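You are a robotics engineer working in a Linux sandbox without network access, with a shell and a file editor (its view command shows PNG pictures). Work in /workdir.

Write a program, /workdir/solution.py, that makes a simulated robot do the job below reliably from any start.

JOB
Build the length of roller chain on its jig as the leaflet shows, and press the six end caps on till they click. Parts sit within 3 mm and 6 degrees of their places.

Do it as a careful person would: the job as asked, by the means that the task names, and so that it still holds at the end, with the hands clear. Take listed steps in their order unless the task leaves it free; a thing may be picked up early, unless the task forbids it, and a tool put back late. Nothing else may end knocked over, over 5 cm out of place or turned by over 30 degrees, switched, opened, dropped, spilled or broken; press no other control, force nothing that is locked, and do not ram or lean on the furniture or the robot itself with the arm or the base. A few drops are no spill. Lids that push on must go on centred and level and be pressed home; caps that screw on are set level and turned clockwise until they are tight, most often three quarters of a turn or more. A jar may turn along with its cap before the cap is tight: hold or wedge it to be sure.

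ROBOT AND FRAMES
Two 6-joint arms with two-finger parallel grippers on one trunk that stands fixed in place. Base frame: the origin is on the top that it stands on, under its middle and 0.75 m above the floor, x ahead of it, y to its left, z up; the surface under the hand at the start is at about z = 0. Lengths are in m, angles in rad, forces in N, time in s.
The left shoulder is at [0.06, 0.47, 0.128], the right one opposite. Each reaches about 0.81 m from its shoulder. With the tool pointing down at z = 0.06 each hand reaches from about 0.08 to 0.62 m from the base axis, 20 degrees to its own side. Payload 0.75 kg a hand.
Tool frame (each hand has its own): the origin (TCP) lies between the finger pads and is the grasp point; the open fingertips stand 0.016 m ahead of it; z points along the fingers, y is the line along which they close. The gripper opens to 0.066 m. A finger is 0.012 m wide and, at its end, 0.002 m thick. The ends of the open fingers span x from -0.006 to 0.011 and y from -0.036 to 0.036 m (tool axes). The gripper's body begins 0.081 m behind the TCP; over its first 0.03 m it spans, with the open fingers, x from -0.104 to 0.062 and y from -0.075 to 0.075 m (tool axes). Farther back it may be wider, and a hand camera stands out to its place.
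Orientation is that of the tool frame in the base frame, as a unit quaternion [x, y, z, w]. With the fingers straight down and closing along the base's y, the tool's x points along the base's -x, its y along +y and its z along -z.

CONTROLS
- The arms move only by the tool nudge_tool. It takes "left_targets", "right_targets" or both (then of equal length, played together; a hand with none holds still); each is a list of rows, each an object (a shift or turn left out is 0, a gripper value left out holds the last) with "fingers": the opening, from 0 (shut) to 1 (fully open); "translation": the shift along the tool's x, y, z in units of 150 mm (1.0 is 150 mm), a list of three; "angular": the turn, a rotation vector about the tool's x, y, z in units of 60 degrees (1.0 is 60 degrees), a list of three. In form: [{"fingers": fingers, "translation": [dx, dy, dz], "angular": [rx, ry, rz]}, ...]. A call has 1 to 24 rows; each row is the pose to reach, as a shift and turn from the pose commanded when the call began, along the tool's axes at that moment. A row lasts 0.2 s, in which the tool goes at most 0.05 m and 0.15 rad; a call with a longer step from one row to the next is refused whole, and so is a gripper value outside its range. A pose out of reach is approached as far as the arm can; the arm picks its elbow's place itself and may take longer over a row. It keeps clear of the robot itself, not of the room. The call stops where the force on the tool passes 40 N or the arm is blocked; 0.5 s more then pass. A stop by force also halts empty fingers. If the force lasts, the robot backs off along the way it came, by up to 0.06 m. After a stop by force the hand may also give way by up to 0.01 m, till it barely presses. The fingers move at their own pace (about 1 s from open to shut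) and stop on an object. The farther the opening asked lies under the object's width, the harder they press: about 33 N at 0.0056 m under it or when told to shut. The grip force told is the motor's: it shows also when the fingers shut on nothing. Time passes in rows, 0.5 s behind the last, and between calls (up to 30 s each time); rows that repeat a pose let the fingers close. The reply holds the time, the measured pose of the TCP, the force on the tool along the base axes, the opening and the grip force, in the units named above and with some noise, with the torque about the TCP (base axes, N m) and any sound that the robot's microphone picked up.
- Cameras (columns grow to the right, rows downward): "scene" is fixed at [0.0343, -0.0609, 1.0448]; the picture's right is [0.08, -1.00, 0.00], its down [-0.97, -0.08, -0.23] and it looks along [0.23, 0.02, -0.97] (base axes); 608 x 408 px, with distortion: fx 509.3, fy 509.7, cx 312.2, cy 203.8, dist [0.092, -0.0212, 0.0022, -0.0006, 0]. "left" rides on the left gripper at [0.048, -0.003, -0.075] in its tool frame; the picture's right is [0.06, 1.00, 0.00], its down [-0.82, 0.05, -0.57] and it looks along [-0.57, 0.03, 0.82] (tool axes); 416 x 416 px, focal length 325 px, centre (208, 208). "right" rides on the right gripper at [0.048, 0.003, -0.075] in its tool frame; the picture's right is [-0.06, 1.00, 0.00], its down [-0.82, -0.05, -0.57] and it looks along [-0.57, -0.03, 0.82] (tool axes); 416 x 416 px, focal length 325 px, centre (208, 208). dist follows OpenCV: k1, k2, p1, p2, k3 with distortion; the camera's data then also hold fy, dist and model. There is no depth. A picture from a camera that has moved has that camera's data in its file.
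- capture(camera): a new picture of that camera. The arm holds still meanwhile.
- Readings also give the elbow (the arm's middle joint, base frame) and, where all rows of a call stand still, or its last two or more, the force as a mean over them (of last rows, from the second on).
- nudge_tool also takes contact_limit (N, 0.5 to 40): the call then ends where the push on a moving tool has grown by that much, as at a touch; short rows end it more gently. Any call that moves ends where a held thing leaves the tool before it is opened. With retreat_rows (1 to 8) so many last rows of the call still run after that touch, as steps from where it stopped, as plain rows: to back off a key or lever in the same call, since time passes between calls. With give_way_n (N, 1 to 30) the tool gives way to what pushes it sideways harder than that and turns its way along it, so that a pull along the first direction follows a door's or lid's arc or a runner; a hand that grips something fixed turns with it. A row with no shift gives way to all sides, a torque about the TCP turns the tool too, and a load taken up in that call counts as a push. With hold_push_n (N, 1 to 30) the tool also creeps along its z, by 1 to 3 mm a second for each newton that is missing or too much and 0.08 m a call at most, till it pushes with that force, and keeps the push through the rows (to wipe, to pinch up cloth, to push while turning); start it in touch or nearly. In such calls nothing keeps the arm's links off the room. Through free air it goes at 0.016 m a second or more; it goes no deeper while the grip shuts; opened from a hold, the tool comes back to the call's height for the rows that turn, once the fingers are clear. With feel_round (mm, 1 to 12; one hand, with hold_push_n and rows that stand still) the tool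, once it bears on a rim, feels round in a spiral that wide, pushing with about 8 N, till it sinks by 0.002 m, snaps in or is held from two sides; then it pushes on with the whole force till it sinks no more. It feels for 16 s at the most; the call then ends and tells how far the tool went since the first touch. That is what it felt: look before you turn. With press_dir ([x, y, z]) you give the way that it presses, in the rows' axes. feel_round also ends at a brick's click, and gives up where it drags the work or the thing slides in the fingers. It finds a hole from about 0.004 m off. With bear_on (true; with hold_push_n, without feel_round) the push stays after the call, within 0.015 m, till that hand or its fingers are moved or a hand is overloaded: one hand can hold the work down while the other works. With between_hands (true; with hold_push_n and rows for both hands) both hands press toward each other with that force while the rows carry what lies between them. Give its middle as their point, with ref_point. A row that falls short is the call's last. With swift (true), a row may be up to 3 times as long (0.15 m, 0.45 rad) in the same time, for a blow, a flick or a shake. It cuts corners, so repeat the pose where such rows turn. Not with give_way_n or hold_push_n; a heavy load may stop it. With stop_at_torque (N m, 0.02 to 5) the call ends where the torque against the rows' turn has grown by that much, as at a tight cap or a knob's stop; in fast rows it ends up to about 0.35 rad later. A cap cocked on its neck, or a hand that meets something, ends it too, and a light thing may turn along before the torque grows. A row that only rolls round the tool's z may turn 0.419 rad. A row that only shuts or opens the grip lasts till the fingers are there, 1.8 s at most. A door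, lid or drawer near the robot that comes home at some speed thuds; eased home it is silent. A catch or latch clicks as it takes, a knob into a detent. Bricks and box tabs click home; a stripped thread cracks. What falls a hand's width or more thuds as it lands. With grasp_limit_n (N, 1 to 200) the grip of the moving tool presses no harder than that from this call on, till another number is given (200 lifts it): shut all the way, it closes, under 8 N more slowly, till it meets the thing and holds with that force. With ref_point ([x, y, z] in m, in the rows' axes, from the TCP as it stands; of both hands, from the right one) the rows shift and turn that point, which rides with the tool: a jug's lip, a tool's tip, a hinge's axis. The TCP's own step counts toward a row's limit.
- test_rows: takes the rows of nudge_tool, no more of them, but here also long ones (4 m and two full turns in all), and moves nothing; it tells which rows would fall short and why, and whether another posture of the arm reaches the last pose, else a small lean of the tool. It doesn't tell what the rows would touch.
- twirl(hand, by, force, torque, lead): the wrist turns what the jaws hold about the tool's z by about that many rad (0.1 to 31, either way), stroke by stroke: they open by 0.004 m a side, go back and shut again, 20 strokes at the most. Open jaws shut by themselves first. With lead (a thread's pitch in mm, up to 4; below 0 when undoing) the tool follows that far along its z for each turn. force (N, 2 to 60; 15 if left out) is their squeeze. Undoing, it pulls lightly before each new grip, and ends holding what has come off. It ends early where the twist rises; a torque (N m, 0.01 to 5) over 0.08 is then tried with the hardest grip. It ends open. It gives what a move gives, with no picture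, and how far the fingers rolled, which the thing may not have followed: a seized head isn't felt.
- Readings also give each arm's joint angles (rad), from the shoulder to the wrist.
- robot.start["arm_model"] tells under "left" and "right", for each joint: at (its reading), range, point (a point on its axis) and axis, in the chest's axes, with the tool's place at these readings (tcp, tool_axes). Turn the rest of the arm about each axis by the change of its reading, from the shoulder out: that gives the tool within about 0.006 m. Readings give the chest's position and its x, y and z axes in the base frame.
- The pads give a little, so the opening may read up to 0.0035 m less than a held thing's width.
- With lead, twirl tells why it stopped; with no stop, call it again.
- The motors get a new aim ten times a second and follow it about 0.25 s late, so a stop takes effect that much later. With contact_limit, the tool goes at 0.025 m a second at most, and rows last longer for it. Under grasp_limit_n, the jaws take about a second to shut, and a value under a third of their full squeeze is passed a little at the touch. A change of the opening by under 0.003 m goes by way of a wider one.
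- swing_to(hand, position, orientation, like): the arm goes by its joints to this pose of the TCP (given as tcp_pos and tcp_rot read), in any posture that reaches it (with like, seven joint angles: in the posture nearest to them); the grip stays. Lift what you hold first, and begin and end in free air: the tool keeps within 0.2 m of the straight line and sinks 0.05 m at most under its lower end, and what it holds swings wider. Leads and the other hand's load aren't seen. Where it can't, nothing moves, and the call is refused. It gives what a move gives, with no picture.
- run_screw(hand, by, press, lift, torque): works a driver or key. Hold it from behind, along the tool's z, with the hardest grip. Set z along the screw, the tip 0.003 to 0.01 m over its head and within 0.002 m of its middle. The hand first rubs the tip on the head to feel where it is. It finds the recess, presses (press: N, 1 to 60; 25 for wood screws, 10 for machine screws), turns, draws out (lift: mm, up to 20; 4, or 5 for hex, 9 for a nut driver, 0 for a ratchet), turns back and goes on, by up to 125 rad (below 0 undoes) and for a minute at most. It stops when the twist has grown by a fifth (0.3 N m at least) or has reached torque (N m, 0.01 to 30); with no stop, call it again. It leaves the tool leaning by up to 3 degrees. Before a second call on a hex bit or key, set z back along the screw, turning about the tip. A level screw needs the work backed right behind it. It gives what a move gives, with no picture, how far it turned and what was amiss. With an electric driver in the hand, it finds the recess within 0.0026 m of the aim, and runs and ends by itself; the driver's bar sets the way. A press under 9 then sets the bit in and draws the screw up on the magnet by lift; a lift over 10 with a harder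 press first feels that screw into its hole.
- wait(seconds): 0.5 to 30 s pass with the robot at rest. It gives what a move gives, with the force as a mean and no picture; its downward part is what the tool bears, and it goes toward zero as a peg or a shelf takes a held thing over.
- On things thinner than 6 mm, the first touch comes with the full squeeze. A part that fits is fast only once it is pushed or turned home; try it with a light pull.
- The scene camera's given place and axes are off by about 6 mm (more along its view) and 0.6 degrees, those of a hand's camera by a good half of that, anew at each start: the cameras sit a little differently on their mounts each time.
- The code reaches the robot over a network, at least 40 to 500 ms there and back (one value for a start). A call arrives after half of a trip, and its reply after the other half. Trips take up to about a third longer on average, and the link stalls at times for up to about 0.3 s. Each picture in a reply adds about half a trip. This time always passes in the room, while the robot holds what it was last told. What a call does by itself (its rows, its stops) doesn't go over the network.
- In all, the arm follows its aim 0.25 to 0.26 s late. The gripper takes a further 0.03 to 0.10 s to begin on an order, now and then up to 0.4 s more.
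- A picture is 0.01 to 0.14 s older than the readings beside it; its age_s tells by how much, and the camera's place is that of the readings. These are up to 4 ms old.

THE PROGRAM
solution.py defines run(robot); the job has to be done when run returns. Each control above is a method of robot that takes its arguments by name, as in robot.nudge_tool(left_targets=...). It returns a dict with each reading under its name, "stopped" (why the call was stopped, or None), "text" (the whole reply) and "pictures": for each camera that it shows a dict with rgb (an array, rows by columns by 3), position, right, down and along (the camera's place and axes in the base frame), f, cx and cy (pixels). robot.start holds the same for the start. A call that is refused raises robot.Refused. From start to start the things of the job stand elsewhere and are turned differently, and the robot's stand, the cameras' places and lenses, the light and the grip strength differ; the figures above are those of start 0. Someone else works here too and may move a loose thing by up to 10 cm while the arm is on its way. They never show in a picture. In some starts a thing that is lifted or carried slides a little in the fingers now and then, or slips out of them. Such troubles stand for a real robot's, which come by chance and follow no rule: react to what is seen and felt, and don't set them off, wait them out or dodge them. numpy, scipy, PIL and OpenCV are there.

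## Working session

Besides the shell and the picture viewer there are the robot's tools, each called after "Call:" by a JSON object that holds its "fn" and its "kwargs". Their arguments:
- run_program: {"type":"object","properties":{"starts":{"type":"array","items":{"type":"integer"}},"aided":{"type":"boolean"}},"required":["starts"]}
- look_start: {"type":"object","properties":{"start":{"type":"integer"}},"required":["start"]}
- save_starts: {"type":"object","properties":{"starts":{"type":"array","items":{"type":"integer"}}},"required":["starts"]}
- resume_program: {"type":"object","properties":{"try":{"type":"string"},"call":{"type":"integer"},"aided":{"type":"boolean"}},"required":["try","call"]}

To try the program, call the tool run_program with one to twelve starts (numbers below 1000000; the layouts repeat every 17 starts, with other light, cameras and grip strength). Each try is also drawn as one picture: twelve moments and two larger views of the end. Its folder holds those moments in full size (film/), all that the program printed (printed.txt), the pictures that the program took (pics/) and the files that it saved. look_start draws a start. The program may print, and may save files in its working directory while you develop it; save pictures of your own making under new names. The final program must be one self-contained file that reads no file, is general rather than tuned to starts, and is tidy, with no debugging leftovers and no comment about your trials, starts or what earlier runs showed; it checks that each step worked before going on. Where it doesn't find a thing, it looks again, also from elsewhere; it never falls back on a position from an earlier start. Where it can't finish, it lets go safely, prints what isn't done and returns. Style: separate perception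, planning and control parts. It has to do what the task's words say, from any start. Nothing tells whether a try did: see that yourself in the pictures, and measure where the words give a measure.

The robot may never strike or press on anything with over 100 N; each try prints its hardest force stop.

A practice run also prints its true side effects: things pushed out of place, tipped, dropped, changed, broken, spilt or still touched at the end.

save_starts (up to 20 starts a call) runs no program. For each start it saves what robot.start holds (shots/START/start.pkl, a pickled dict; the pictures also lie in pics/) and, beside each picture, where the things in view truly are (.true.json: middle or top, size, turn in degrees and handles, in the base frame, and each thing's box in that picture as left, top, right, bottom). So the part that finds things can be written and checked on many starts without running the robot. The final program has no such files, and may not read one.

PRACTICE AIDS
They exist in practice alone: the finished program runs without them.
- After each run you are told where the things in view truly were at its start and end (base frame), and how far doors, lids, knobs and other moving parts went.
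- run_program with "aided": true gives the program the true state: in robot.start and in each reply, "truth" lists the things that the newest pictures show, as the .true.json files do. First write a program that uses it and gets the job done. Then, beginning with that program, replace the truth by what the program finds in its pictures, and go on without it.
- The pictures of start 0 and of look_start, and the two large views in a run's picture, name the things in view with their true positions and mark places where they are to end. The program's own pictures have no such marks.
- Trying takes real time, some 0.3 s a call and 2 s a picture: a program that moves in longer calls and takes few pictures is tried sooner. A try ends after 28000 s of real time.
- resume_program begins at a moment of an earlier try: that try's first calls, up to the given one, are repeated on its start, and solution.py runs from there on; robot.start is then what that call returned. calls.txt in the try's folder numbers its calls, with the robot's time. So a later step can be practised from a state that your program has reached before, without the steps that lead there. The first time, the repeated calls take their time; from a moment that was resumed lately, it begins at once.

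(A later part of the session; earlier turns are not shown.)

```bash
cd /workdir; cat src/g_find.py src/h_planning.py
```

```text
# ======================================================================================================
# Perception: finding the trays, the leaflet and the parts
# ======================================================================================================

SIGHT_RANGE = 0.45
SURE, LIKELY, DOUBTFUL = 0.55, 0.44, 0.3        # shares of a thing's edges that the pictures bear out
QUARTER = np.pi / 2
# How a part may lie: its turn, the yaws to try, and how far along its own z the spot that gives it away may be (mm).
USUAL_RESTS = [(PIN_LINK, np.eye(3), range(0, 180, 10), 0), (INNER_LINK, np.eye(3), range(0, 180, 12), 0),
               (OUTER_PLATE, np.eye(3), range(0, 180, 12), 0), (ROLLER, np.eye(3), [0], 0), (END_CAP, np.eye(3), [0], 0),
               (END_CAP, rot_x(np.pi), [0], 0), (END_CAP, rot_x(QUARTER), range(0, 360, 20), 7)]
OTHER_RESTS = [(INNER_LINK, rot_x(QUARTER), range(0, 180, 12), 7)] \
    + [(ROLLER, rot_x(lean * DEG), range(0, 360, 6), along) for lean in (90, 78) for along in (20, 42, 64)] \
    + [(shape, turn, range(0, 360, 15), 0) for shape in (INNER_LINK, OUTER_PLATE)
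       for turn in (rot_y(20 * DEG), rot_x(22 * DEG))] \
    + [(PIN_LINK, rot_x(lean * DEG), range(0, 360, 5), along) for lean in (100, 92, 83, 73) for along in (10, 32)]


def find_tray(views, shape, low, high):
    """The tray within these bounds, or None."""
    chart = Chart(low, high, 2 * MM)
    tray = Thing(shape, chart.best_outline(chart.outlines(views, 16 * MM, 2 * MM), shape, ACROSS + steps(44, 2) * DEG)[1])
    fit(views, [Guess(tray, ON_TABLE)], (6, 4, 2))
    return tray if support(views, tray)[0] > DOUBTFUL else None


def find_leaflet(views):
    poses = [pose([0.5, 0, 6 * MM], rot_z(ACROSS + yaw) @ rot_x(-30 * DEG)) for yaw in steps(27, 3) * DEG]
    leaflet = search(views, LEAFLET, poses, grid(steps(0.12, 0.006), steps(0.25, 0.01), [0]), 3)[0][1]
    fit(views, [Guess(leaflet, ON_TABLE, pose(leaflet.pose[:3, 3]))], (10, 6, 4, 2))
    return leaflet if support(views, leaflet)[0] > LIKELY else None


def floor_height(points, fixtures):
    """The height of the table, or of the fixture, under each point."""
    height = np.zeros(len(points))
    for thing in fixtures:
        own = carry(inverse(thing.pose), points)
        for x, y, a, b, _, top in thing.shape.boxes:
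            height = np.maximum(height, top * ((np.abs(own[:, 0] - x) < a) & (np.abs(own[:, 1] - y) < b)))
    return height


def resting(shape, turn, along=0.0):
    """The shape's pose when it rests so turned on z = 0, with that point of its own z axis over the origin."""
    return pose(-turn[:, 2] * [1, 1, 0] * along - (np.vstack(shape.solids) @ turn[2]).min() * UP, turn)


def odd_spots(views, low, high, fixtures, others):
    """Places just above the table or a fixture where the views agree that something lies, the clearest first."""
    chart = Chart(low, high, 2.5 * MM)
    points = chart.places.reshape(-1, 3)
    points[:, 2] = np.minimum(floor_height(points, fixtures) + 7 * MM, 25 * MM)
    votes = np.array([np.where(norm(points - view.eye) < SIGHT_RANGE,
                               view.pick(view.oddness(fixtures, others), view.project(points)), np.inf) for view in views])
    count = np.isfinite(votes).sum(0)
    agreed = np.where(count > 1, np.take_along_axis(np.sort(votes, 0), count[None] // 4, 0)[0], 0)
    odd = cv2.GaussianBlur(agreed.reshape(chart.places.shape[:2]), (0, 0), 2).ravel()
    points, odd, spots = points[odd > 0.2], odd[odd > 0.2], []
    while odd.any():
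        peak = spot = points[odd.argmax()]
        for _ in range(3):
            spot = points[(norm(points - spot) < 0.022) & (odd > 0.6 * odd.max())].mean(0)
        spots.append(np.r_[spot[:2], peak[2]])
        odd[np.minimum(norm(points - peak), norm(points - spot)) < 0.018] = 0
    return spots


def views_of(views, point, scenery, most=6):
    """The nearest of the views that show the point."""
    showing = [view for view in views if norm(view.eye - point) < SIGHT_RANGE and view.shows(point[None], scenery)[0]]
    return sorted(showing, key=lambda view: norm(view.eye - point))[:most]


def around(things, point, but=None, within=0.15):
    return [thing for thing in things if thing is not but and thing.distance(point[None])[0] < within]


def suits(shape, colour):
    """Caps are orange, rollers blue, and the rest is steel."""
    red, green, blue = colour + 5
    if shape is END_CAP:
        return red > 1.33 * green
    return blue > 1.25 * red if shape is ROLLER else red < 1.2 * green and blue < 1.7 * red


def refit(views, part, scenery, tilt=0.01):
    """Fits a part that is known within a few millimetres, and notes how well the views bear it out."""
    scenery, about = around(scenery, part.middle, part), pose(part.middle)
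    yaws = steps(0 if part.shape.round and abs(part.pose[2, 2]) > 0.9 else 6, 3) * DEG
    poses = [about @ pose(turn=rot_z(yaw)) @ inverse(about) @ part.pose for yaw in yaws]
    part = search(views, part.shape, poses, grid(steps(3 * MM, MM), steps(3 * MM, MM), [0]), 0.8, scenery)[0][1]
    fit(views, [Guess(part, [2 * MM, 2 * MM, 0.7 * MM + 0.02 * tilt, tilt, tilt, 0.1])],
        (2.5, 1.5, 1.5) if tilt < 0.05 else (4, 3, 2.5, 2, 1.5), scenery)
    part.share, amount = support(views, part, scenery)
    part.evidence = (part.share - DOUBTFUL) * amount
    return part


def sunk(part, things):
    """Whether the part reaches into the table or into one of the things."""
    return gaps(carry(part.pose, part.shape.balls[:, :3]), np.zeros(1), things).min() < -2.5 * MM \
        or any(thing.shape is part.shape and norm(thing.middle - part.middle) < 8 * MM for thing in things)


def identify(views, spot, rests, fixtures, scenery, tilt):
    """The part that best explains what the views show at this spot, or None."""
    colour = np.median([view.colours(view.project(spot[None]))[0] for view in views], 0)
    floors = np.unique(floor_height(spot + grid(steps(8 * MM, 8 * MM), steps(8 * MM, 8 * MM), [0]), fixtures))
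    shifts, scenery = grid(steps(12 * MM, 2 * MM), steps(12 * MM, 2 * MM), [0]), around(scenery, spot)
    trials = []
    for (shape, turn, yaws, along), floor in itertools.product(rests, floors):
        if suits(shape, colour):
            rest = resting(shape, turn, along * MM)
            poses = [pose([*spot[:2], floor], rot_z(yaw * DEG)) @ rest for yaw in yaws]
            trials.append(search(views[:4], shape, poses, shifts, 1.6, scenery)[0])
    trials = sorted(trials, key=lambda trial: -trial[0])[:4]
    parts = [refit(views, part, scenery, tilt) for score, part in trials if score > 0.2]
    return max((part for part in parts if part.evidence > 35 and not sunk(part, scenery)),
               key=lambda part: part.evidence, default=None)


def in_hand(view, held, pinch):
    """The held part as the view shows it, in the tool's frame; it may have slid or turned between the fingers."""
    expected, axes = view.tool @ held.pose, view.tool[:3, :3]
    about = view.tool @ pose(pinch)
    poses = [about @ pose(turn=rot_y(turn)) @ inverse(about) @ expected for turn in steps(24, 2) * DEG]
    slides = grid(steps(7 * MM, MM), [0], steps(7 * MM, MM)) @ axes.T
    trials = [Thing(held.shape, expected)] + [part for _, part in search([view], held.shape, poses, slides, 2.5)[:3]]
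    for part in trials:
        fit([view], [Guess(part, [1.5 * MM, 0.5 * MM, 1.5 * MM, 0.015, 0.03, 0.02], about)], (7, 5, 3, 2, 1.5))
        part.share = support([view], part)[0]
    best = max(trials, key=lambda part: part.share + 0.07 * (part is trials[0]))
    best.pose = inverse(view.tool) @ best.pose
    return best


# ======================================================================================================
# Perception: what is known of the table
# ======================================================================================================

PIN_TOP = 156.5 * MM
# The leaflet's steps: the part, its places along the jig (in half pitches), its height when seated, and the height
# at which it first meets the jig or the pins.
STEPS = [(PIN_LINK, (-4, 0, 4), 11.3 * MM, JIG.high[2]), (INNER_LINK, (-2, 2), 22.2 * MM, PIN_TOP),
         (OUTER_PLATE, (-4, 0, 4), 36.1 * MM, PIN_TOP), (ROLLER, (-5, -3, -1, 1, 3, 5), 38.5 * MM, PIN_TOP),
         (END_CAP, (-5, -3, -1, 1, 3, 5), 147.9 * MM, PIN_TOP)]
BODY = [Thing(POLE, pose())] + [Thing(post_shape('arm base', (106, 8), (70, 130)), pose([0.06, y, 0])) for y in (0.47, -0.47)]
TABLE_HALF_WIDTH = 0.66


class Slot(Thing):
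    """A part's place in the chain."""

    def __init__(self, shape, T, entry, number):
        super().__init__(shape, T)
        self.name = '%s %d' % (shape.name, number)
        self.depth = entry - T[2, 3]
        self.filled = self.home = False


class Scene:
    """The jig with its slots, the trays, the leaflet and the loose parts."""

    def __init__(self, jig):
        self.jig, self.trays, self.leaflet, self.loose = jig, [], None, []
        self.slots = [Slot(shape, jig.pose @ pose([place * PIN_X * MM, 0, seat]), entry, i + 1)
                      for shape, places, seat, entry in STEPS for i, place in enumerate(places)]
        self.low = np.array([-0.03, jig.pose[1, 3] - TABLE_HALF_WIDTH + 0.03])
        self.high = np.array([0.7, jig.pose[1, 3] + TABLE_HALF_WIDTH - 0.03])

    @property
    def fixtures(self):
        return [self.jig] + self.trays

    @property
    def others(self):
        return BODY + [self.leaflet] * (self.leaflet is not None) + self.loose + [slot for slot in self.slots if slot.filled]

    @property
    def things(self):
        return self.fixtures + self.others

    def lacks(self, shape):
        return sum(slot.shape is shape and not slot.filled for slot in self.slots) \
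            > sum(part.shape is shape for part in self.loose)

    @property
    def complete(self):
        return not any(self.lacks(step[0]) for step in STEPS)

    def find_fixtures(self, views):
        middle = self.jig.pose[1, 3]
        trays = [find_tray(views, PLATE_TRAY, (0, middle - 0.05), (0.6, self.high[1] + 0.05)),
                 find_tray(views, ROLLER_TRAY, (0, self.low[1] - 0.05), (0.6, middle + 0.05))]
        self.trays = [tray for tray in trays if tray is not None]
        self.leaflet = find_leaflet(views) or self.leaflet

    def spots(self, views):
        return odd_spots(views, self.low, self.high, self.fixtures, self.others)

    def explain(self, views, spot, rests, tilt):
        rests = [rest for rest in rests if self.lacks(rest[0])]
        showing = views_of(views, spot, self.things)
        if len(showing) < 2 or any(part.distance(spot[None])[0] < 8 * MM for part in self.loose):
            return None
        return identify(showing, spot, rests, self.fixtures, self.things, tilt)

    def blind_spots(self, views):
        """Places within the arms' reach that hardly any view shows."""
        points = grid(np.arange(0, 0.58, 0.03), np.arange(self.low[1], self.high[1], 0.03), [0.025])
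        points = points[(np.hypot(points[:, 0] - 0.06, np.abs(points[:, 1]) - 0.47) < 0.6)
                        & (gaps(points, np.zeros(1), self.others) > 0.02)]
        counts = sum(view.shows(points, self.others) & (norm(points - view.eye) < SIGHT_RANGE) for view in views)
        points, spots = points[counts < 3], []
        while len(points):
            spots.append(points[(norm(points[:, None] - points) < 0.07).sum(1).argmax()])
            points = points[norm(points - spots[-1]) > 0.07]
        return spots

    def find_parts(self, views):
        """Adds the parts that lie as usual and show clearly."""
        for spot in self.spots(views)[:45]:
            part = None if self.complete else self.explain(views, spot, USUAL_RESTS, 0.01)
            if part is not None and part.share > SURE:
                self.loose.append(part)

    def find_odd_parts(self, views):
        """Adds, while some are lacking, the likeliest parts in any posture."""
        spots = [] if self.complete else self.spots(views)[:8]
        parts = [self.explain(views, spot, USUAL_RESTS + OTHER_RESTS, 0.12) for spot in spots]
        for part in sorted(filter(None, parts), key=lambda part: -part.evidence):
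            if part.share > LIKELY and self.lacks(part.shape) and not sunk(part, self.loose):
                self.loose.append(part)

    def follow(self, views, part):
        """Fits a loose part anew. Returns whether it is still there."""
        things = [thing for thing in self.things if thing is not part]
        level, tilted = (refit(views, part, things, tilt) for tilt in (0.01, 0.12))
        best = tilted if tilted.share > level.share + 0.06 else level
        part.share = best.share
        if best.share > LIKELY - 0.04:
            part.pose = best.pose
        return best.share > LIKELY - 0.04

    def strays(self, views):
        """The trays and parts that the views should show well but don't."""
        strays = []
        for thing in self.trays + self.loose + [slot for slot in self.slots if slot.filled]:
            near = [view for view in views if norm(view.eye - thing.middle) < SIGHT_RANGE - 0.07]
            share, amount = support(near, thing, around(self.things, thing.middle, thing))
            if amount > 80 and share < DOUBTFUL and refit(near, thing, self.things).share < DOUBTFUL + 0.05:
                strays.append(thing)
        return strays

    def height_in(self, views, slot):
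        """The part that the views show in line with the slot, on its seat or above it."""
        scenery = around(self.things, slot.middle, slot)
        heights = np.arange(0, slot.depth + 4 * MM, 1.5 * MM)
        trials = [search(views, slot.shape, [shifted(slot.pose, height * UP)], grid(steps(MM, MM), steps(MM, MM), [0]),
                         1.0, scenery)[0] for height in heights]
        return refit(views, max(trials, key=lambda trial: trial[0])[1], scenery)


# ======================================================================================================
# Planning: room for the arms, routes and places to look from
# ======================================================================================================

# Balls that cover a finger and the hand's body, with a margin that grows away from the fingertips (mm, tool axes).
FINGER_BALLS = np.array([(x, y, z, radius) for z, far, near, y, radius in (
    (15.6, -1.2, 6.7, 1.0, 1.0), (12.5, -1.8, 6.8, 1.8, 2.2), (8, -2.6, 6.8, 2.9, 3.6), (2, -3.6, 6.9, 4.4, 5.2),
    (-6, -5, 7, 6.3, 7.2), (-16, -7, 7.2, 9, 9.5), (-28, -9.5, 8.5, 12.5, 12), (-44, -12, 11, 15.5, 15.5),
    (-63, -9, 9, 16, 19)) for x in (far, near)]) * MM
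BODY_BALLS = np.array([(x, y, -90, 26) for x in (-9, 9) for y in (-62, -37, -12, 12, 37, 62)]
                      + [(x, y, z, 31) for x, z in ((-72, -127), (-89, -114)) for y in (-7, 7)]
                      + [(0, 0, -125, 41), (0, 0, -165, 45), (0, 0, -200, 50), (51, 0, -80, 19), (34, 0, -82, 15),
                         (-46, 0, -132, 24)]) * MM
FOREARM_RADIUS, UPPER_ARM_RADIUS = 0.05, 0.052
BASE_GUARD = post_shape('arm base', (114, 82))        # the robot keeps its hands out of this
CLEAR_HEIGHT = 0.18         # nothing on the table but the leaflet reaches so high
SIGHT_ANGLE = 28 * DEG      # between the fingers and the middle of what they leave free of the picture


def hand_balls(opening, load=None):
    """Balls in the tool's frame; a load is a Thing whose pose is given in that frame."""
    finger = FINGER_BALLS + [0, opening / 2, 0, 0]
    held = [] if load is None else [np.column_stack([carry(load.pose, load.shape.balls[:, :3]), load.shape.balls[:, 3]])]
    return np.vstack([finger, finger * [1, -1, 1, 1], BODY_BALLS] + held)


def room(kin, path, balls, things):
    """For each posture of the path, the least room that hand and forearm have to the things and to the robot."""
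    chains = [kin.chain(q) for q in path]
    elbows, wrists = (np.array([chain[1][i] for chain in chains]) for i in (2, 3))
    forearm = wrists[:, None] + np.linspace(0.2, 1, 5)[:, None] * (elbows - wrists)[:, None]
    true = np.array([carry(kin.tool(q), balls[:, :3]) for q in path])
    read = np.array([carry(chain[0], balls[:, :3]) for chain in chains])
    guards = [Thing(POLE, pose(0.1 * UP)), Thing(BASE_GUARD, pose([*kin.shoulder[:2], 0.1]))]       # lifted off the table
    own = 2 * len(FINGER_BALLS) + len(BODY_BALLS)
    upper = np.array([rot_z(kin.sign * q[0]) @ rot_y(q[1]) @ UP for q in path])[:, None]
    along = np.clip(((read - kin.shoulder) * upper).sum(2), 0, UPPER_ARM[2])[..., None]
    return np.min([gaps(true, balls[:, 3], things).min(1), gaps(read[:, :own] + 0.1 * UP, balls[:own, 3], guards).min(1),
                   gaps(forearm, FOREARM_RADIUS, list(things) + BODY[:1]).min(1),
                   (norm(read - kin.shoulder - along * upper) - balls[:, 3]).min(1) - UPPER_ARM_RADIUS], 0)


def strain(kin, q):
    """What a posture costs: near full stretch, a joint's end or a straight wrist the arm is less exact."""
    stretch = norm(kin.chain(q)[1][3] - kin.shoulder)
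    spare = np.minimum(q - JOINT_LOW, JOINT_HIGH - q)
    return (max(stretch - 0.54, 0) / 0.035) ** 2 + (np.maximum(1 - spare / 0.12, 0) ** 2).sum() \
        + (max(0.6 - q[4], 0) / 0.3) ** 2


def within_reach(kin, T):
    """The joint angles for this pose; where it is out of reach, those for a pose nearer to the shoulder."""
    wrist = T[:3, 3] - HAND_LENGTH * T[:3, 2] - kin.shoulder
    out = np.hypot(wrist[0], wrist[1])
    most = np.sqrt(max((WRIST_REACH - 0.008) ** 2 - wrist[2] ** 2, 0.01))
    return np.clip(kin.solve(shifted(T, wrist * [1, 1, 0] * min(most / out - 1, 0)), False), JOINT_LOW, JOINT_HIGH)


def rise(kin, q, balls, height):
    """The postures from q up to where the hand and its load are wholly above this height."""
    T = kin.tool(q)
    lack = height - (carry(T, balls[:, :3])[:, 2] - balls[:, 3]).min()
    return [q] + [within_reach(kin, shifted(T, h * UP)) for h in np.linspace(0, lack, max(int(lack / 0.02) + 2, 1))[1:]
                  if lack > 0]


def in_rows(kin, postures, step=0.03, turn=0.1):
    """A path through the postures, cut into rows that are no longer than this."""
    postures = np.array(postures)
    lengths = [0.0]
    for a, b in zip(postures, postures[1:]):
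        twists = np.array([kin.jacobian(q) @ (b - a) for q in (a, (a + b) / 2, b)])
        lengths.append(lengths[-1] + max(norm(twists[:, :3]).max() / step, norm(twists[:, 3:]).max() / turn,
                                         np.abs(b - a).max() / turn / 1.5, 1e-6))
    marks = np.linspace(0, lengths[-1], int(np.ceil(lengths[-1])) + 1)[1:]
    return np.column_stack([np.interp(marks, lengths, joint) for joint in postures.T])


def route(kin, start, goal, balls, things):
    """Rows that go up, over everything and down to the goal, or None. Close postures are joined directly."""
    def clear(postures, margin, floor):
        path = in_rows(kin, postures, 0.012, 0.06)
        lowest = min((carry(kin.tool(q), balls[:, :3])[:, 2] - balls[:, 3]).min() for q in path)
        ends = room(kin, [postures[0], postures[-1]], balls, things).min()
        return lowest > floor and room(kin, path, balls, things).min() > min(margin, ends - 0.002)

    if norm(kin.tool(start)[:3, 3] - kin.tool(goal)[:3, 3]) < 0.06 and clear([start, goal], 0.012, 0):
        return in_rows(kin, [start, goal])
    up, down = rise(kin, start, balls, CLEAR_HEIGHT + 0.01), rise(kin, goal, balls, CLEAR_HEIGHT + 0.01)[::-1]
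    chance = np.random.default_rng(0)
    for attempt in range(150):
        stray = min(attempt, 30) / 30 * (chance.normal(size=6) * [0.3, 0.25, 0.3, 0.4, 0.4, 0.6] - [0, 0.3, 0, 0, 0, 0])
        over = [up[-1], np.clip((up[-1] + down[0]) / 2 + stray, JOINT_LOW, JOINT_HIGH), down[0]]
        if clear(over, 0.015, CLEAR_HEIGHT - 0.012):
            return in_rows(kin, up + over + down)
    return None


def viewpoint(kin, q_now, target, height, things, earlier, tilts=(8, 22, 36), roll_worth=0.0):
    """A posture with the hand at this height, from which the camera sees the target from another side than in
    the earlier views, or None."""
    options = []
    for azimuth, tilt in grid(np.arange(-180, 180, 22.5), tilts) * DEG:
        turn = hand_turn(azimuth, tilt - SIGHT_ANGLE)
        sight = turn @ [-np.sin(SIGHT_ANGLE), 0, np.cos(SIGHT_ANGLE)]
        to_eye = turn @ kin.mount()[:3, 3]
        eye = target + sight * (height + to_eye[2] - target[2]) / sight[2]
        q = kin.solve(pose(eye - to_eye, turn))
        if q is not None:
            news = min([angle_between(sight, target - view.eye) + roll_worth * angle_between(turn[:, 1], view.tool[:3, 1])
                        for view in earlier] + [0.7 + roll_worth])
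            hidden = any(thing.hides(target[None], eye, 0.004)[0] for thing in things
                         if thing.distance(target[None])[0] > 0.012)
            options.append((0.05 * np.abs(q - q_now).max() + 0.1 * strain(kin, q) + hidden - news, tuple(q)))
    balls = hand_balls(FULL_OPENING)
    return next((np.array(q) for _, q in sorted(options) if room(kin, [np.array(q)], balls, things)[0] > 0.012), None)
```

```bash
cd /workdir; cat src/hh_moves.py src/i_control.py
```

```text
# ======================================================================================================
# Planning: grasps, and the moves that take a part to its slot
# ======================================================================================================

class Grasp:
    """A way to hold a part: the pads close on a point in it, which lies so deep along the fingers (mm)."""

    def __init__(self, point, azimuth, lean, depth, width, cost):
        self.pinch = np.array([0.175 * depth, 0, depth]) * MM
        self.pose = pose(np.array(point) * MM, hand_turn(azimuth * DEG, lean * DEG)) @ pose(-self.pinch)
        self.width, self.cost = width * MM, cost


def grasps(height, azimuth, width, leans, best_lean, depths, cost, offsets=(0,)):
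    return [Grasp((x, 0, height), azimuth, lean, depth, width, cost + min(((lean - best_lean) / 35) ** 2, 2) + 0.4 * i)
            for lean in leans for i, depth in enumerate(depths) for x in offsets]


def turns(count, flips):
    return [pose(turn=rot_z(2 * np.pi * i / count)) @ flip for i in range(count) for flip in flips]


def flip_of(shape):
    return pose(2 * shape.middle, rot_x(np.pi))


ENDS, SIDES_ON = 90, 0      # the azimuths at which the fingers close along a link and across it
GRASPS = {
    PIN_LINK: grasps(60, ENDS, 37.1, range(-35, 76, 10), 33, (4, 12, 14.5), 0)
    + grasps(80, ENDS, 37.1, range(-35, 76, 10), 25, (4, 12, 14.5), 0.6)
    + grasps(105, ENDS, 37.1, range(-35, 76, 10), 20, (4, 12, 15), 1.5)
    + grasps(45, ENDS, 37.1, (-120, -105, -90, -75, -60, -50, 85, 100, 115), 0, (13,), -1),
    INNER_LINK: grasps(7, ENDS, 47.4, range(-45, 66, 10), 25, (11.5, 13.5), 0)
    + grasps(7, SIDES_ON, 15.7, range(-30, 46, 15), 0, (11.5, 13.5), 0.5)
    + grasps(7, SIDES_ON, 15.7, range(-30, 46, 15), 0, (13,), 1.5, (-16, 16)),
    OUTER_PLATE: grasps(1.1, SIDES_ON, 15.7, range(-30, 46, 10), 0, (12,), 0)
    + grasps(1.1, SIDES_ON, 15.7, (0,), 0, (15.6,), 1.5) + grasps(1.1, ENDS, 47.4, (0,), 0, (15.6,), 2.5),
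    ROLLER: grasps(96, SIDES_ON, 20.5, range(-45, 76, 10), 5, (4, 9.5), 0),
    END_CAP: grasps(8.5, SIDES_ON, 15.8, range(-40, 66, 10), 5, (12, 13.5), 0)
    + grasps(6.5, SIDES_ON, 15.8, [*range(-150, -115, 5), *range(125, 151, 5)], 0, (13.5,), 0)}
SYMMETRIES = {shape: turns(count, [pose()] + [flip_of(shape)] * flips) for shape, count, flips in (
    (PIN_LINK, 2, False), (INNER_LINK, 2, True), (OUTER_PLATE, 2, True), (ROLLER, 16, True), (END_CAP, 16, False))}
# How a part may be set down on the way: its turn and the yaws to try.
WAYSIDE_RESTS = {PIN_LINK: [(np.eye(3), range(0, 180, 30)), (rot_x(92.2 * DEG), range(0, 360, 30))],
                 OUTER_PLATE: [(np.eye(3), range(0, 180, 30))],
                 INNER_LINK: [(np.eye(3), range(0, 180, 30)), (rot_x(QUARTER), range(0, 180, 45))],
                 ROLLER: [(np.eye(3), [0])], END_CAP: [(np.eye(3), [0]), (rot_x(103 * DEG), range(0, 360, 45))]}
PICK_SPARES, RELEASE_SPARE = (18 * MM, 8 * MM), 7 * MM      # how much wider than the part the fingers stand
HOVER = 22 * MM
EXTRA_MOVE = 3.0


class Hold:
    """A hand at a site: the part's pose there, the fingers' opening, and how far above that pose the hand stops."""

    def __init__(self, cost, T=None, opening=0.0, short=0.0):
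        self.cost, self.pose, self.opening, self.short = cost, T, opening, short


class Site:
    """A place where a part is taken up or set down. It goes straight up or down there by the lift."""

    def __init__(self, shape, T, things, shunned=(), slot=None):
        self.shape, self.pose, self.slot, self.shunned = shape, T, slot, shunned
        self.things = things
        self.lift = HOVER + (0.01 if slot is None else slot.depth)
        self.most_fall = 0.0 if slot is None else max(slot.depth - 0.035, 0)
        self.spares = PICK_SPARES if slot is None else (RELEASE_SPARE,)
        self.known_reaches, self.known_holds = {}, {}

    def reaches(self, kin, grasp):
        """The like poses of the part that the arm reaches with this grasp, as (cost, pose), the cheapest first."""
        if (kin, grasp) not in self.known_reaches:
            found = []
            for T in self.pose @ np.array(SYMMETRIES[self.shape]):
                tool = T @ grasp.pose
                if tool[2, 2] < -0.25 and abs(tool[2, 1]) < 0.38:
                    high = kin.solve(shifted(tool, self.lift * UP))
                    low = None if high is None else kin.solve(tool)
                    if low is not None and np.abs(high - low).max() < 1:
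                        failures = sum(side == kin.side and norm(to_twist(inverse(failed) @ tool) * SHUN_SCALE) < 1
                                       for side, failed in self.shunned)
                        found.append((max(strain(kin, high), strain(kin, low)) + 10 * tool[2, 1] ** 2 + 2.5 * failures, T))
            self.known_reaches[kin, grasp] = sorted(found, key=lambda entry: entry[0])
        return self.known_reaches[kin, grasp]

    def least_cost(self, kin, grasp):
        return min([cost for cost, _ in self.reaches(kin, grasp)[:1]] + [np.inf])

    def hold(self, kin, grasp):
        """The best hold with this grasp that has room."""
        if (kin, grasp) not in self.known_holds:
            best = Hold(np.inf)
            for (cost, T), (i, spare) in itertools.product(self.reaches(kin, grasp), enumerate(self.spares)):
                if cost + 0.7 * i < best.cost:
                    hold = self.try_hold(kin, T, grasp.pose, min(grasp.width + spare, FULL_OPENING))
                    hold.cost += cost + 0.7 * i
                    best = min(best, hold, key=lambda option: option.cost)
            self.known_holds[kin, grasp] = best
        return self.known_holds[kin, grasp]

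    def try_hold(self, kin, T, grasp_pose, opening, grace=0.0):
        """What it costs in room and in fall to come down to the part at this pose, or to leave from it."""
        heights = np.linspace(0, self.lift, int(self.lift / 0.008) + 2)
        path = [kin.solve(shifted(T @ grasp_pose, height * UP)) for height in heights]
        if any(q is None for q in path):
            return Hold(np.inf)
        bare, laden = hand_balls(opening), hand_balls(opening, Thing(self.shape, inverse(grasp_pose)))
        things = around(self.things, carry(T, self.shape.middle), None, 0.35) + [Thing(self.shape, T)]
        tight = room(kin, path, bare, things) < -0.5 * MM - grace
        lowest = np.flatnonzero(tight).max() + 2 if tight.any() else 0
        if lowest >= len(path) or heights[lowest] > self.most_fall + 5 * grace * bool(self.most_fall):
            return Hold(np.inf)
        upper = rise(kin, path[-1], laden, CLEAR_HEIGHT + 0.01)
        if min(room(kin, upper, laden, things[:-1]).min(), room(kin, upper, bare, things).min()) < -grace:
            return Hold(np.inf)
        wide = bare + np.outer(np.clip((0.01 - bare[:, 2]) * 0.12, 0, 0.009), [0, 0, 0, 1])
        squeeze = max(-room(kin, path[lowest::2] + upper, wide, things).min(), 0)
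        return Hold((squeeze / 0.006) ** 2 + heights[lowest] / 0.05, T, opening, heights[lowest])


SHUN_SCALE = np.array([1 / 0.025] * 3 + [1 / 0.3] * 3)


class Move:
    """One hand takes a part from one site to another."""

    def __init__(self, cost, kin=None, grasp=None, start=None, end=None):
        self.cost, self.kin, self.grasp, self.start, self.end = cost, kin, grasp, start, end
        self.part = None


def best_move(kins, start, end, limit=np.inf):
    options = [(grasp.cost + start.least_cost(kin, grasp), kin, grasp) for kin in kins for grasp in GRASPS[start.shape]]
    options = [(cost + end.least_cost(kin, grasp), kin, grasp) for cost, kin, grasp in options if cost < limit]
    best = Move(np.inf)
    for bound, kin, grasp in sorted(options, key=lambda option: option[0]):
        if bound >= min(best.cost, limit):
            break
        cost = grasp.cost + start.hold(kin, grasp).cost
        if cost < min(best.cost, limit) and cost + end.hold(kin, grasp).cost < best.cost:
            best = Move(cost + end.hold(kin, grasp).cost, kin, grasp, start, end)
    return best


def waysides(shape, things, near, shunned=()):
    """Sites on the bare table where a part can wait for another grasp: between the arms, or near a given point."""
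    points = grid(np.arange(0.12, 0.45, 0.02), np.arange(-0.4, 0.41, 0.02), [0.02])
    free = np.min([thing.distance(points * [1, 1, 0] + height * UP) for thing in things for height in (0.005, 0.1)], 0)
    spots = []
    for y in (0, 0, near[1] / 4, -near[1] / 8, near[1] / 2):
        merit = np.minimum(free, 0.075) - 0.25 * np.abs(points[:, 1] - y) - 0.08 * np.abs(points[:, 0] - 0.22) \
            - (free < 0.04) - sum(norm(points - spot) < 0.055 for spot in spots + [near])
        spots.append(points[merit.argmax()])
    poses = [pose(spot * [1, 1, 0], rot_z(yaw * DEG)) @ resting(shape, turn, shape.middle[2])
             for turn, yaws in WAYSIDE_RESTS[shape] for spot in spots for yaw in yaws]
    return [Site(shape, T, things, shunned) for T in poses
            if min(thing.distance(carry(T, shape.balls[:, :3])).min() for thing in things) > 0.022]


def nearest_wayside(kin, held, grasp, tool, things):
    """The site and the hold at which to set down a part that lies thus in the fingers, or None twice."""
    actual = Grasp((0, 0, 0), 0, 0, 0, grasp.width / MM, 0)
    actual.pose = inverse(held.pose)
    best = None, Hold(np.inf)
    for site in waysides(held.shape, things, tool[:3, 3]):
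        if site.least_cost(kin, actual) < best[1].cost and site.hold(kin, actual).cost < best[1].cost:
            best = site, site.hold(kin, actual)
        if best[1].cost < 1:
            break
    return best


def plan_part(kins, part, slot, things, shunned):
    """The first move of the best way from the part to the slot: straight there, or by way of a wayside."""
    things = [thing for thing in things if thing is not part]
    start, end = Site(part.shape, part.pose, things, shunned), Site(part.shape, slot.pose, things, shunned, slot)
    best = best_move(kins, start, end)
    for count, wayside in enumerate(waysides(part.shape, things, part.middle, shunned) if best.cost > EXTRA_MOVE else ()):
        if best.cost < EXTRA_MOVE + 1 + 0.25 * count:
            break
        second = best_move(kins, wayside, end, best.cost - EXTRA_MOVE)
        first = best_move(kins, start, wayside, best.cost - EXTRA_MOVE - second.cost) if second.kin else second
        if first.cost + second.cost + EXTRA_MOVE < best.cost:
            best = Move(first.cost + second.cost + EXTRA_MOVE, first.kin, first.grasp, start, wayside)
    best.part = part
    return best


def plan_step(kins, scene, slots, things, shunned, latest):
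    """The next move towards filling one of these slots, or None. Parts and slots are paired across the table; the
    part that was last set down goes first."""
    slots = sorted(slots, key=lambda slot: slot.middle[1])
    parts = sorted((part for part in scene.loose if part.shape is slots[0].shape), key=lambda part: part.middle[1])
    pairs = list(zip(parts, slots))[::-1]
    pairs = [pair for pair in [latest] if pair and pair[0] in parts and pair[1] in slots] + pairs
    best = Move(np.inf)
    for part, slot in pairs:
        move = plan_part(kins, part, slot, things, shunned)
        move.slot = slot
        best = min(best, move, key=lambda option: option.cost)
        if best.cost < 3 * EXTRA_MOVE:
            break
    return best if best.kin else None


# ======================================================================================================
# Control: the arms
# ======================================================================================================

DRAG = np.array([0.003, 0.008, 0.0065, 0.002, 0.0015, 0.001])       # how far a sliding joint trails its aim
STICK = np.array([0.0055, 0.014, 0.012, 0.0055, 0.0055, 0.0055])    # how far it may lie from it at rest
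ROW_SHIFT, ROW_TURN, MOST_ROWS = 0.15, np.pi / 3, 24


class Arm:
    """Moves one hand to true poses. It keeps count of how far each motor's aim leads its joint (the slack)."""

    def __init__(self, rig, kinematics):
        self.rig, self.kin, self.side = rig, kinematics, kinematics.side
        self.q, self.slack = np.zeros(6), np.zeros(6)
        self.opening = FULL_OPENING

    def read(self, reply):
        turn = Rotation.from_quat(reply[self.side + '_tcp_rot']).as_matrix()
        self.moved_to(self.kin.refine(np.delete(reply[self.side + '_joint angles'], 2),
                                      np.array(reply[self.side + '_tcp_pos']), turn, 0.001))
        self.opening = reply[self.side + '_opening']

    def moved_to(self, q):
        self.slack, self.q = self.slack - (q - self.q) * self.q.any(), q

    def look(self):
        picture = self.rig.call('capture', camera=self.side)['pictures'][self.side]
        T = camera_pose(picture) @ inverse(self.kin.given_mount)
        self.moved_to(self.kin.refine(self.q, T[:3, 3], T[:3, :3], 0.0001))
        return View(picture, self.kin, self.q, self.opening)

    @property
    def tool(self):
        return self.kin.tool(self.q)

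    def send(self, aims, opening=None, touching=False, **options):
        """Plays these joint aims, one a row. Returns whether the call ran to its end."""
        start, before = inverse(self.kin.read_pose(self.q + self.slack)), self.q
        rows = []
        for aim in aims:
            twist = to_twist(start @ self.kin.read_pose(aim))
            rows.append({'translation': (twist[:3] / ROW_SHIFT).tolist(), 'angular': (twist[3:] / ROW_TURN).tolist()})
            if opening is not None:
                rows[-1]['fingers'] = float(np.clip(opening / FULL_OPENING, 0, 1))
        reply = self.rig.call('nudge_tool', **{self.side + '_targets': rows}, **options)
        if reply['stopped'] or 'out of reach' in reply['text']:
            self.slack = np.zeros(6)
            return False
        self.slack = aims[-1] - self.q
        if not touching:
            way, last = np.sign(self.q - before), aims[-1] - aims[max(len(aims) - 3, 0)]
            slid = (np.abs(self.q - before) > 0.0025) & (way * last >= 0)
            self.slack = np.clip(self.slack + 0.45 * slid * (way * DRAG - self.slack), -1.2 * STICK, 1.2 * STICK)
        return True

    def follow(self, path, opening=None, touching=False, **options):
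        """Goes through these joint angles, one a row, leading each joint by its drag."""
        for first in range(0, len(path), MOST_ROWS - 1):
            aims, at, lead = [], self.q, self.slack
            for q in path[first:first + MOST_ROWS - 1]:
                moving = np.abs(q - at) > 0.25 * DRAG + 0.0007
                lead = np.where(moving, np.sign(q - at) * DRAG, lead if aims else 0)
                at = np.where(moving, q, at)
                aims.append(q + lead)
            if not self.send(aims + aims[-1:], opening, touching, **options):
                return False
        return True

    def line(self, goal, step=0.02, turn=0.1, **options):
        """A straight move, in rows of this length and this turn."""
        start = self.tool
        twist = to_twist(inverse(start) @ goal)
        count = int(np.ceil(max(norm(twist[:3]) / step, norm(twist[3:]) / turn, 1)))
        return self.follow([self.kin.solve(between(start, goal, (i + 1) / count), False) for i in range(count)],
                           **options)

    def miss(self, goal, points, dip=False):
        """How far points that ride with the tool lie from where the goal puts them; with dip, as they will
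        lie once the shoulder alone has brought them to the goal's height."""
        q = self.q + (self.dip_to(goal, points) if dip else 0)
        return carry(self.kin.tool(q), points) - carry(goal, points)

    def dip_to(self, goal, points):
        """The shoulder's turn that brings the points to the goal's height."""
        shoulder = np.array([0, 0.01, 0, 0, 0, 0])
        now, turned, wanted = (carry(T, points)[:, 2].mean() for T in (self.tool, self.kin.tool(self.q + shoulder), goal))
        return shoulder * (wanted - now) / (turned - now)

    def aim(self, goal, points, within=0.35 * MM, dip=False, tries=12):
        """Brings the points over their places with the wrist alone, whose steps are the finest."""
        urge = np.zeros(3)
        for _ in range(tries):
            miss = self.miss(goal, points, dip)[:, :2]
            if norm(miss).max() < within:
                break
            now = carry(self.tool, points)
            slopes = np.array([(carry(self.kin.tool(self.q + 1e-3 * step), points) - now)[:, :2].ravel() / 1e-3
                               for step in np.eye(6)[3:]]).T
            turn = np.linalg.solve(slopes.T @ slopes + 0.008 ** 2 * np.eye(3), -slopes.T @ miss.ravel())
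            moving = np.abs(turn) * np.abs(slopes).max(0) > 0.45 * within
            lead = np.sign(turn) * np.maximum(np.abs(turn) + DRAG[3:], 0.6 * STICK[3:]) + urge * (urge * turn > 0)
            before = self.q
            self.send([self.q + np.r_[0, 0, 0, lead * moving]] * 2)
            stuck = moving & (np.sign(turn) * (self.q - before)[3:] < 0.3 * np.abs(turn))
            urge = np.where(stuck, urge * (urge * turn > 0) + 0.0013 * np.sign(turn), 0.5 * urge)
        return norm(self.miss(goal, points, dip)[:, :2]).max()

    def dip(self, goal, points, step=1.5 * MM, **options):
        """Lowers the points to the goal's height with the shoulder alone, so that the aim is kept."""
        turn = self.dip_to(goal, points)
        count = int(np.ceil(abs(self.miss(goal, points)[:, 2].mean()) / step)) + 1
        lead = np.sign(turn) * DRAG
        return self.send([self.q + lead + turn * min(i + 1, count) / count for i in range(count + 1)][-MOST_ROWS:],
                         touching=True, **options)

    def set_fingers(self, opening, **options):
        self.send([self.q + self.slack] * 2, opening, True, **options)


class Rig:
    """The robot: both arms, kept up to date with every reply."""

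    def __init__(self, robot, arm_type=Arm):
        self.robot, self.clicks = robot, 0
        self.arms = [arm_type(self, Kinematics(side)) for side in SIDES]
        for arm in self.arms:
            arm.read(robot.start)
            arm.kin.given_mount = inverse(arm.kin.read_pose(arm.q)) @ camera_pose(robot.start['pictures'][arm.side])

    def call(self, name, **arguments):
        reply = getattr(self.robot, name)(**arguments)
        if 'left_tcp_pos' in reply:
            for arm in self.arms:
                arm.read(reply)
        self.clicks += 'snap' in str(reply.get('heard'))
        return reply
```

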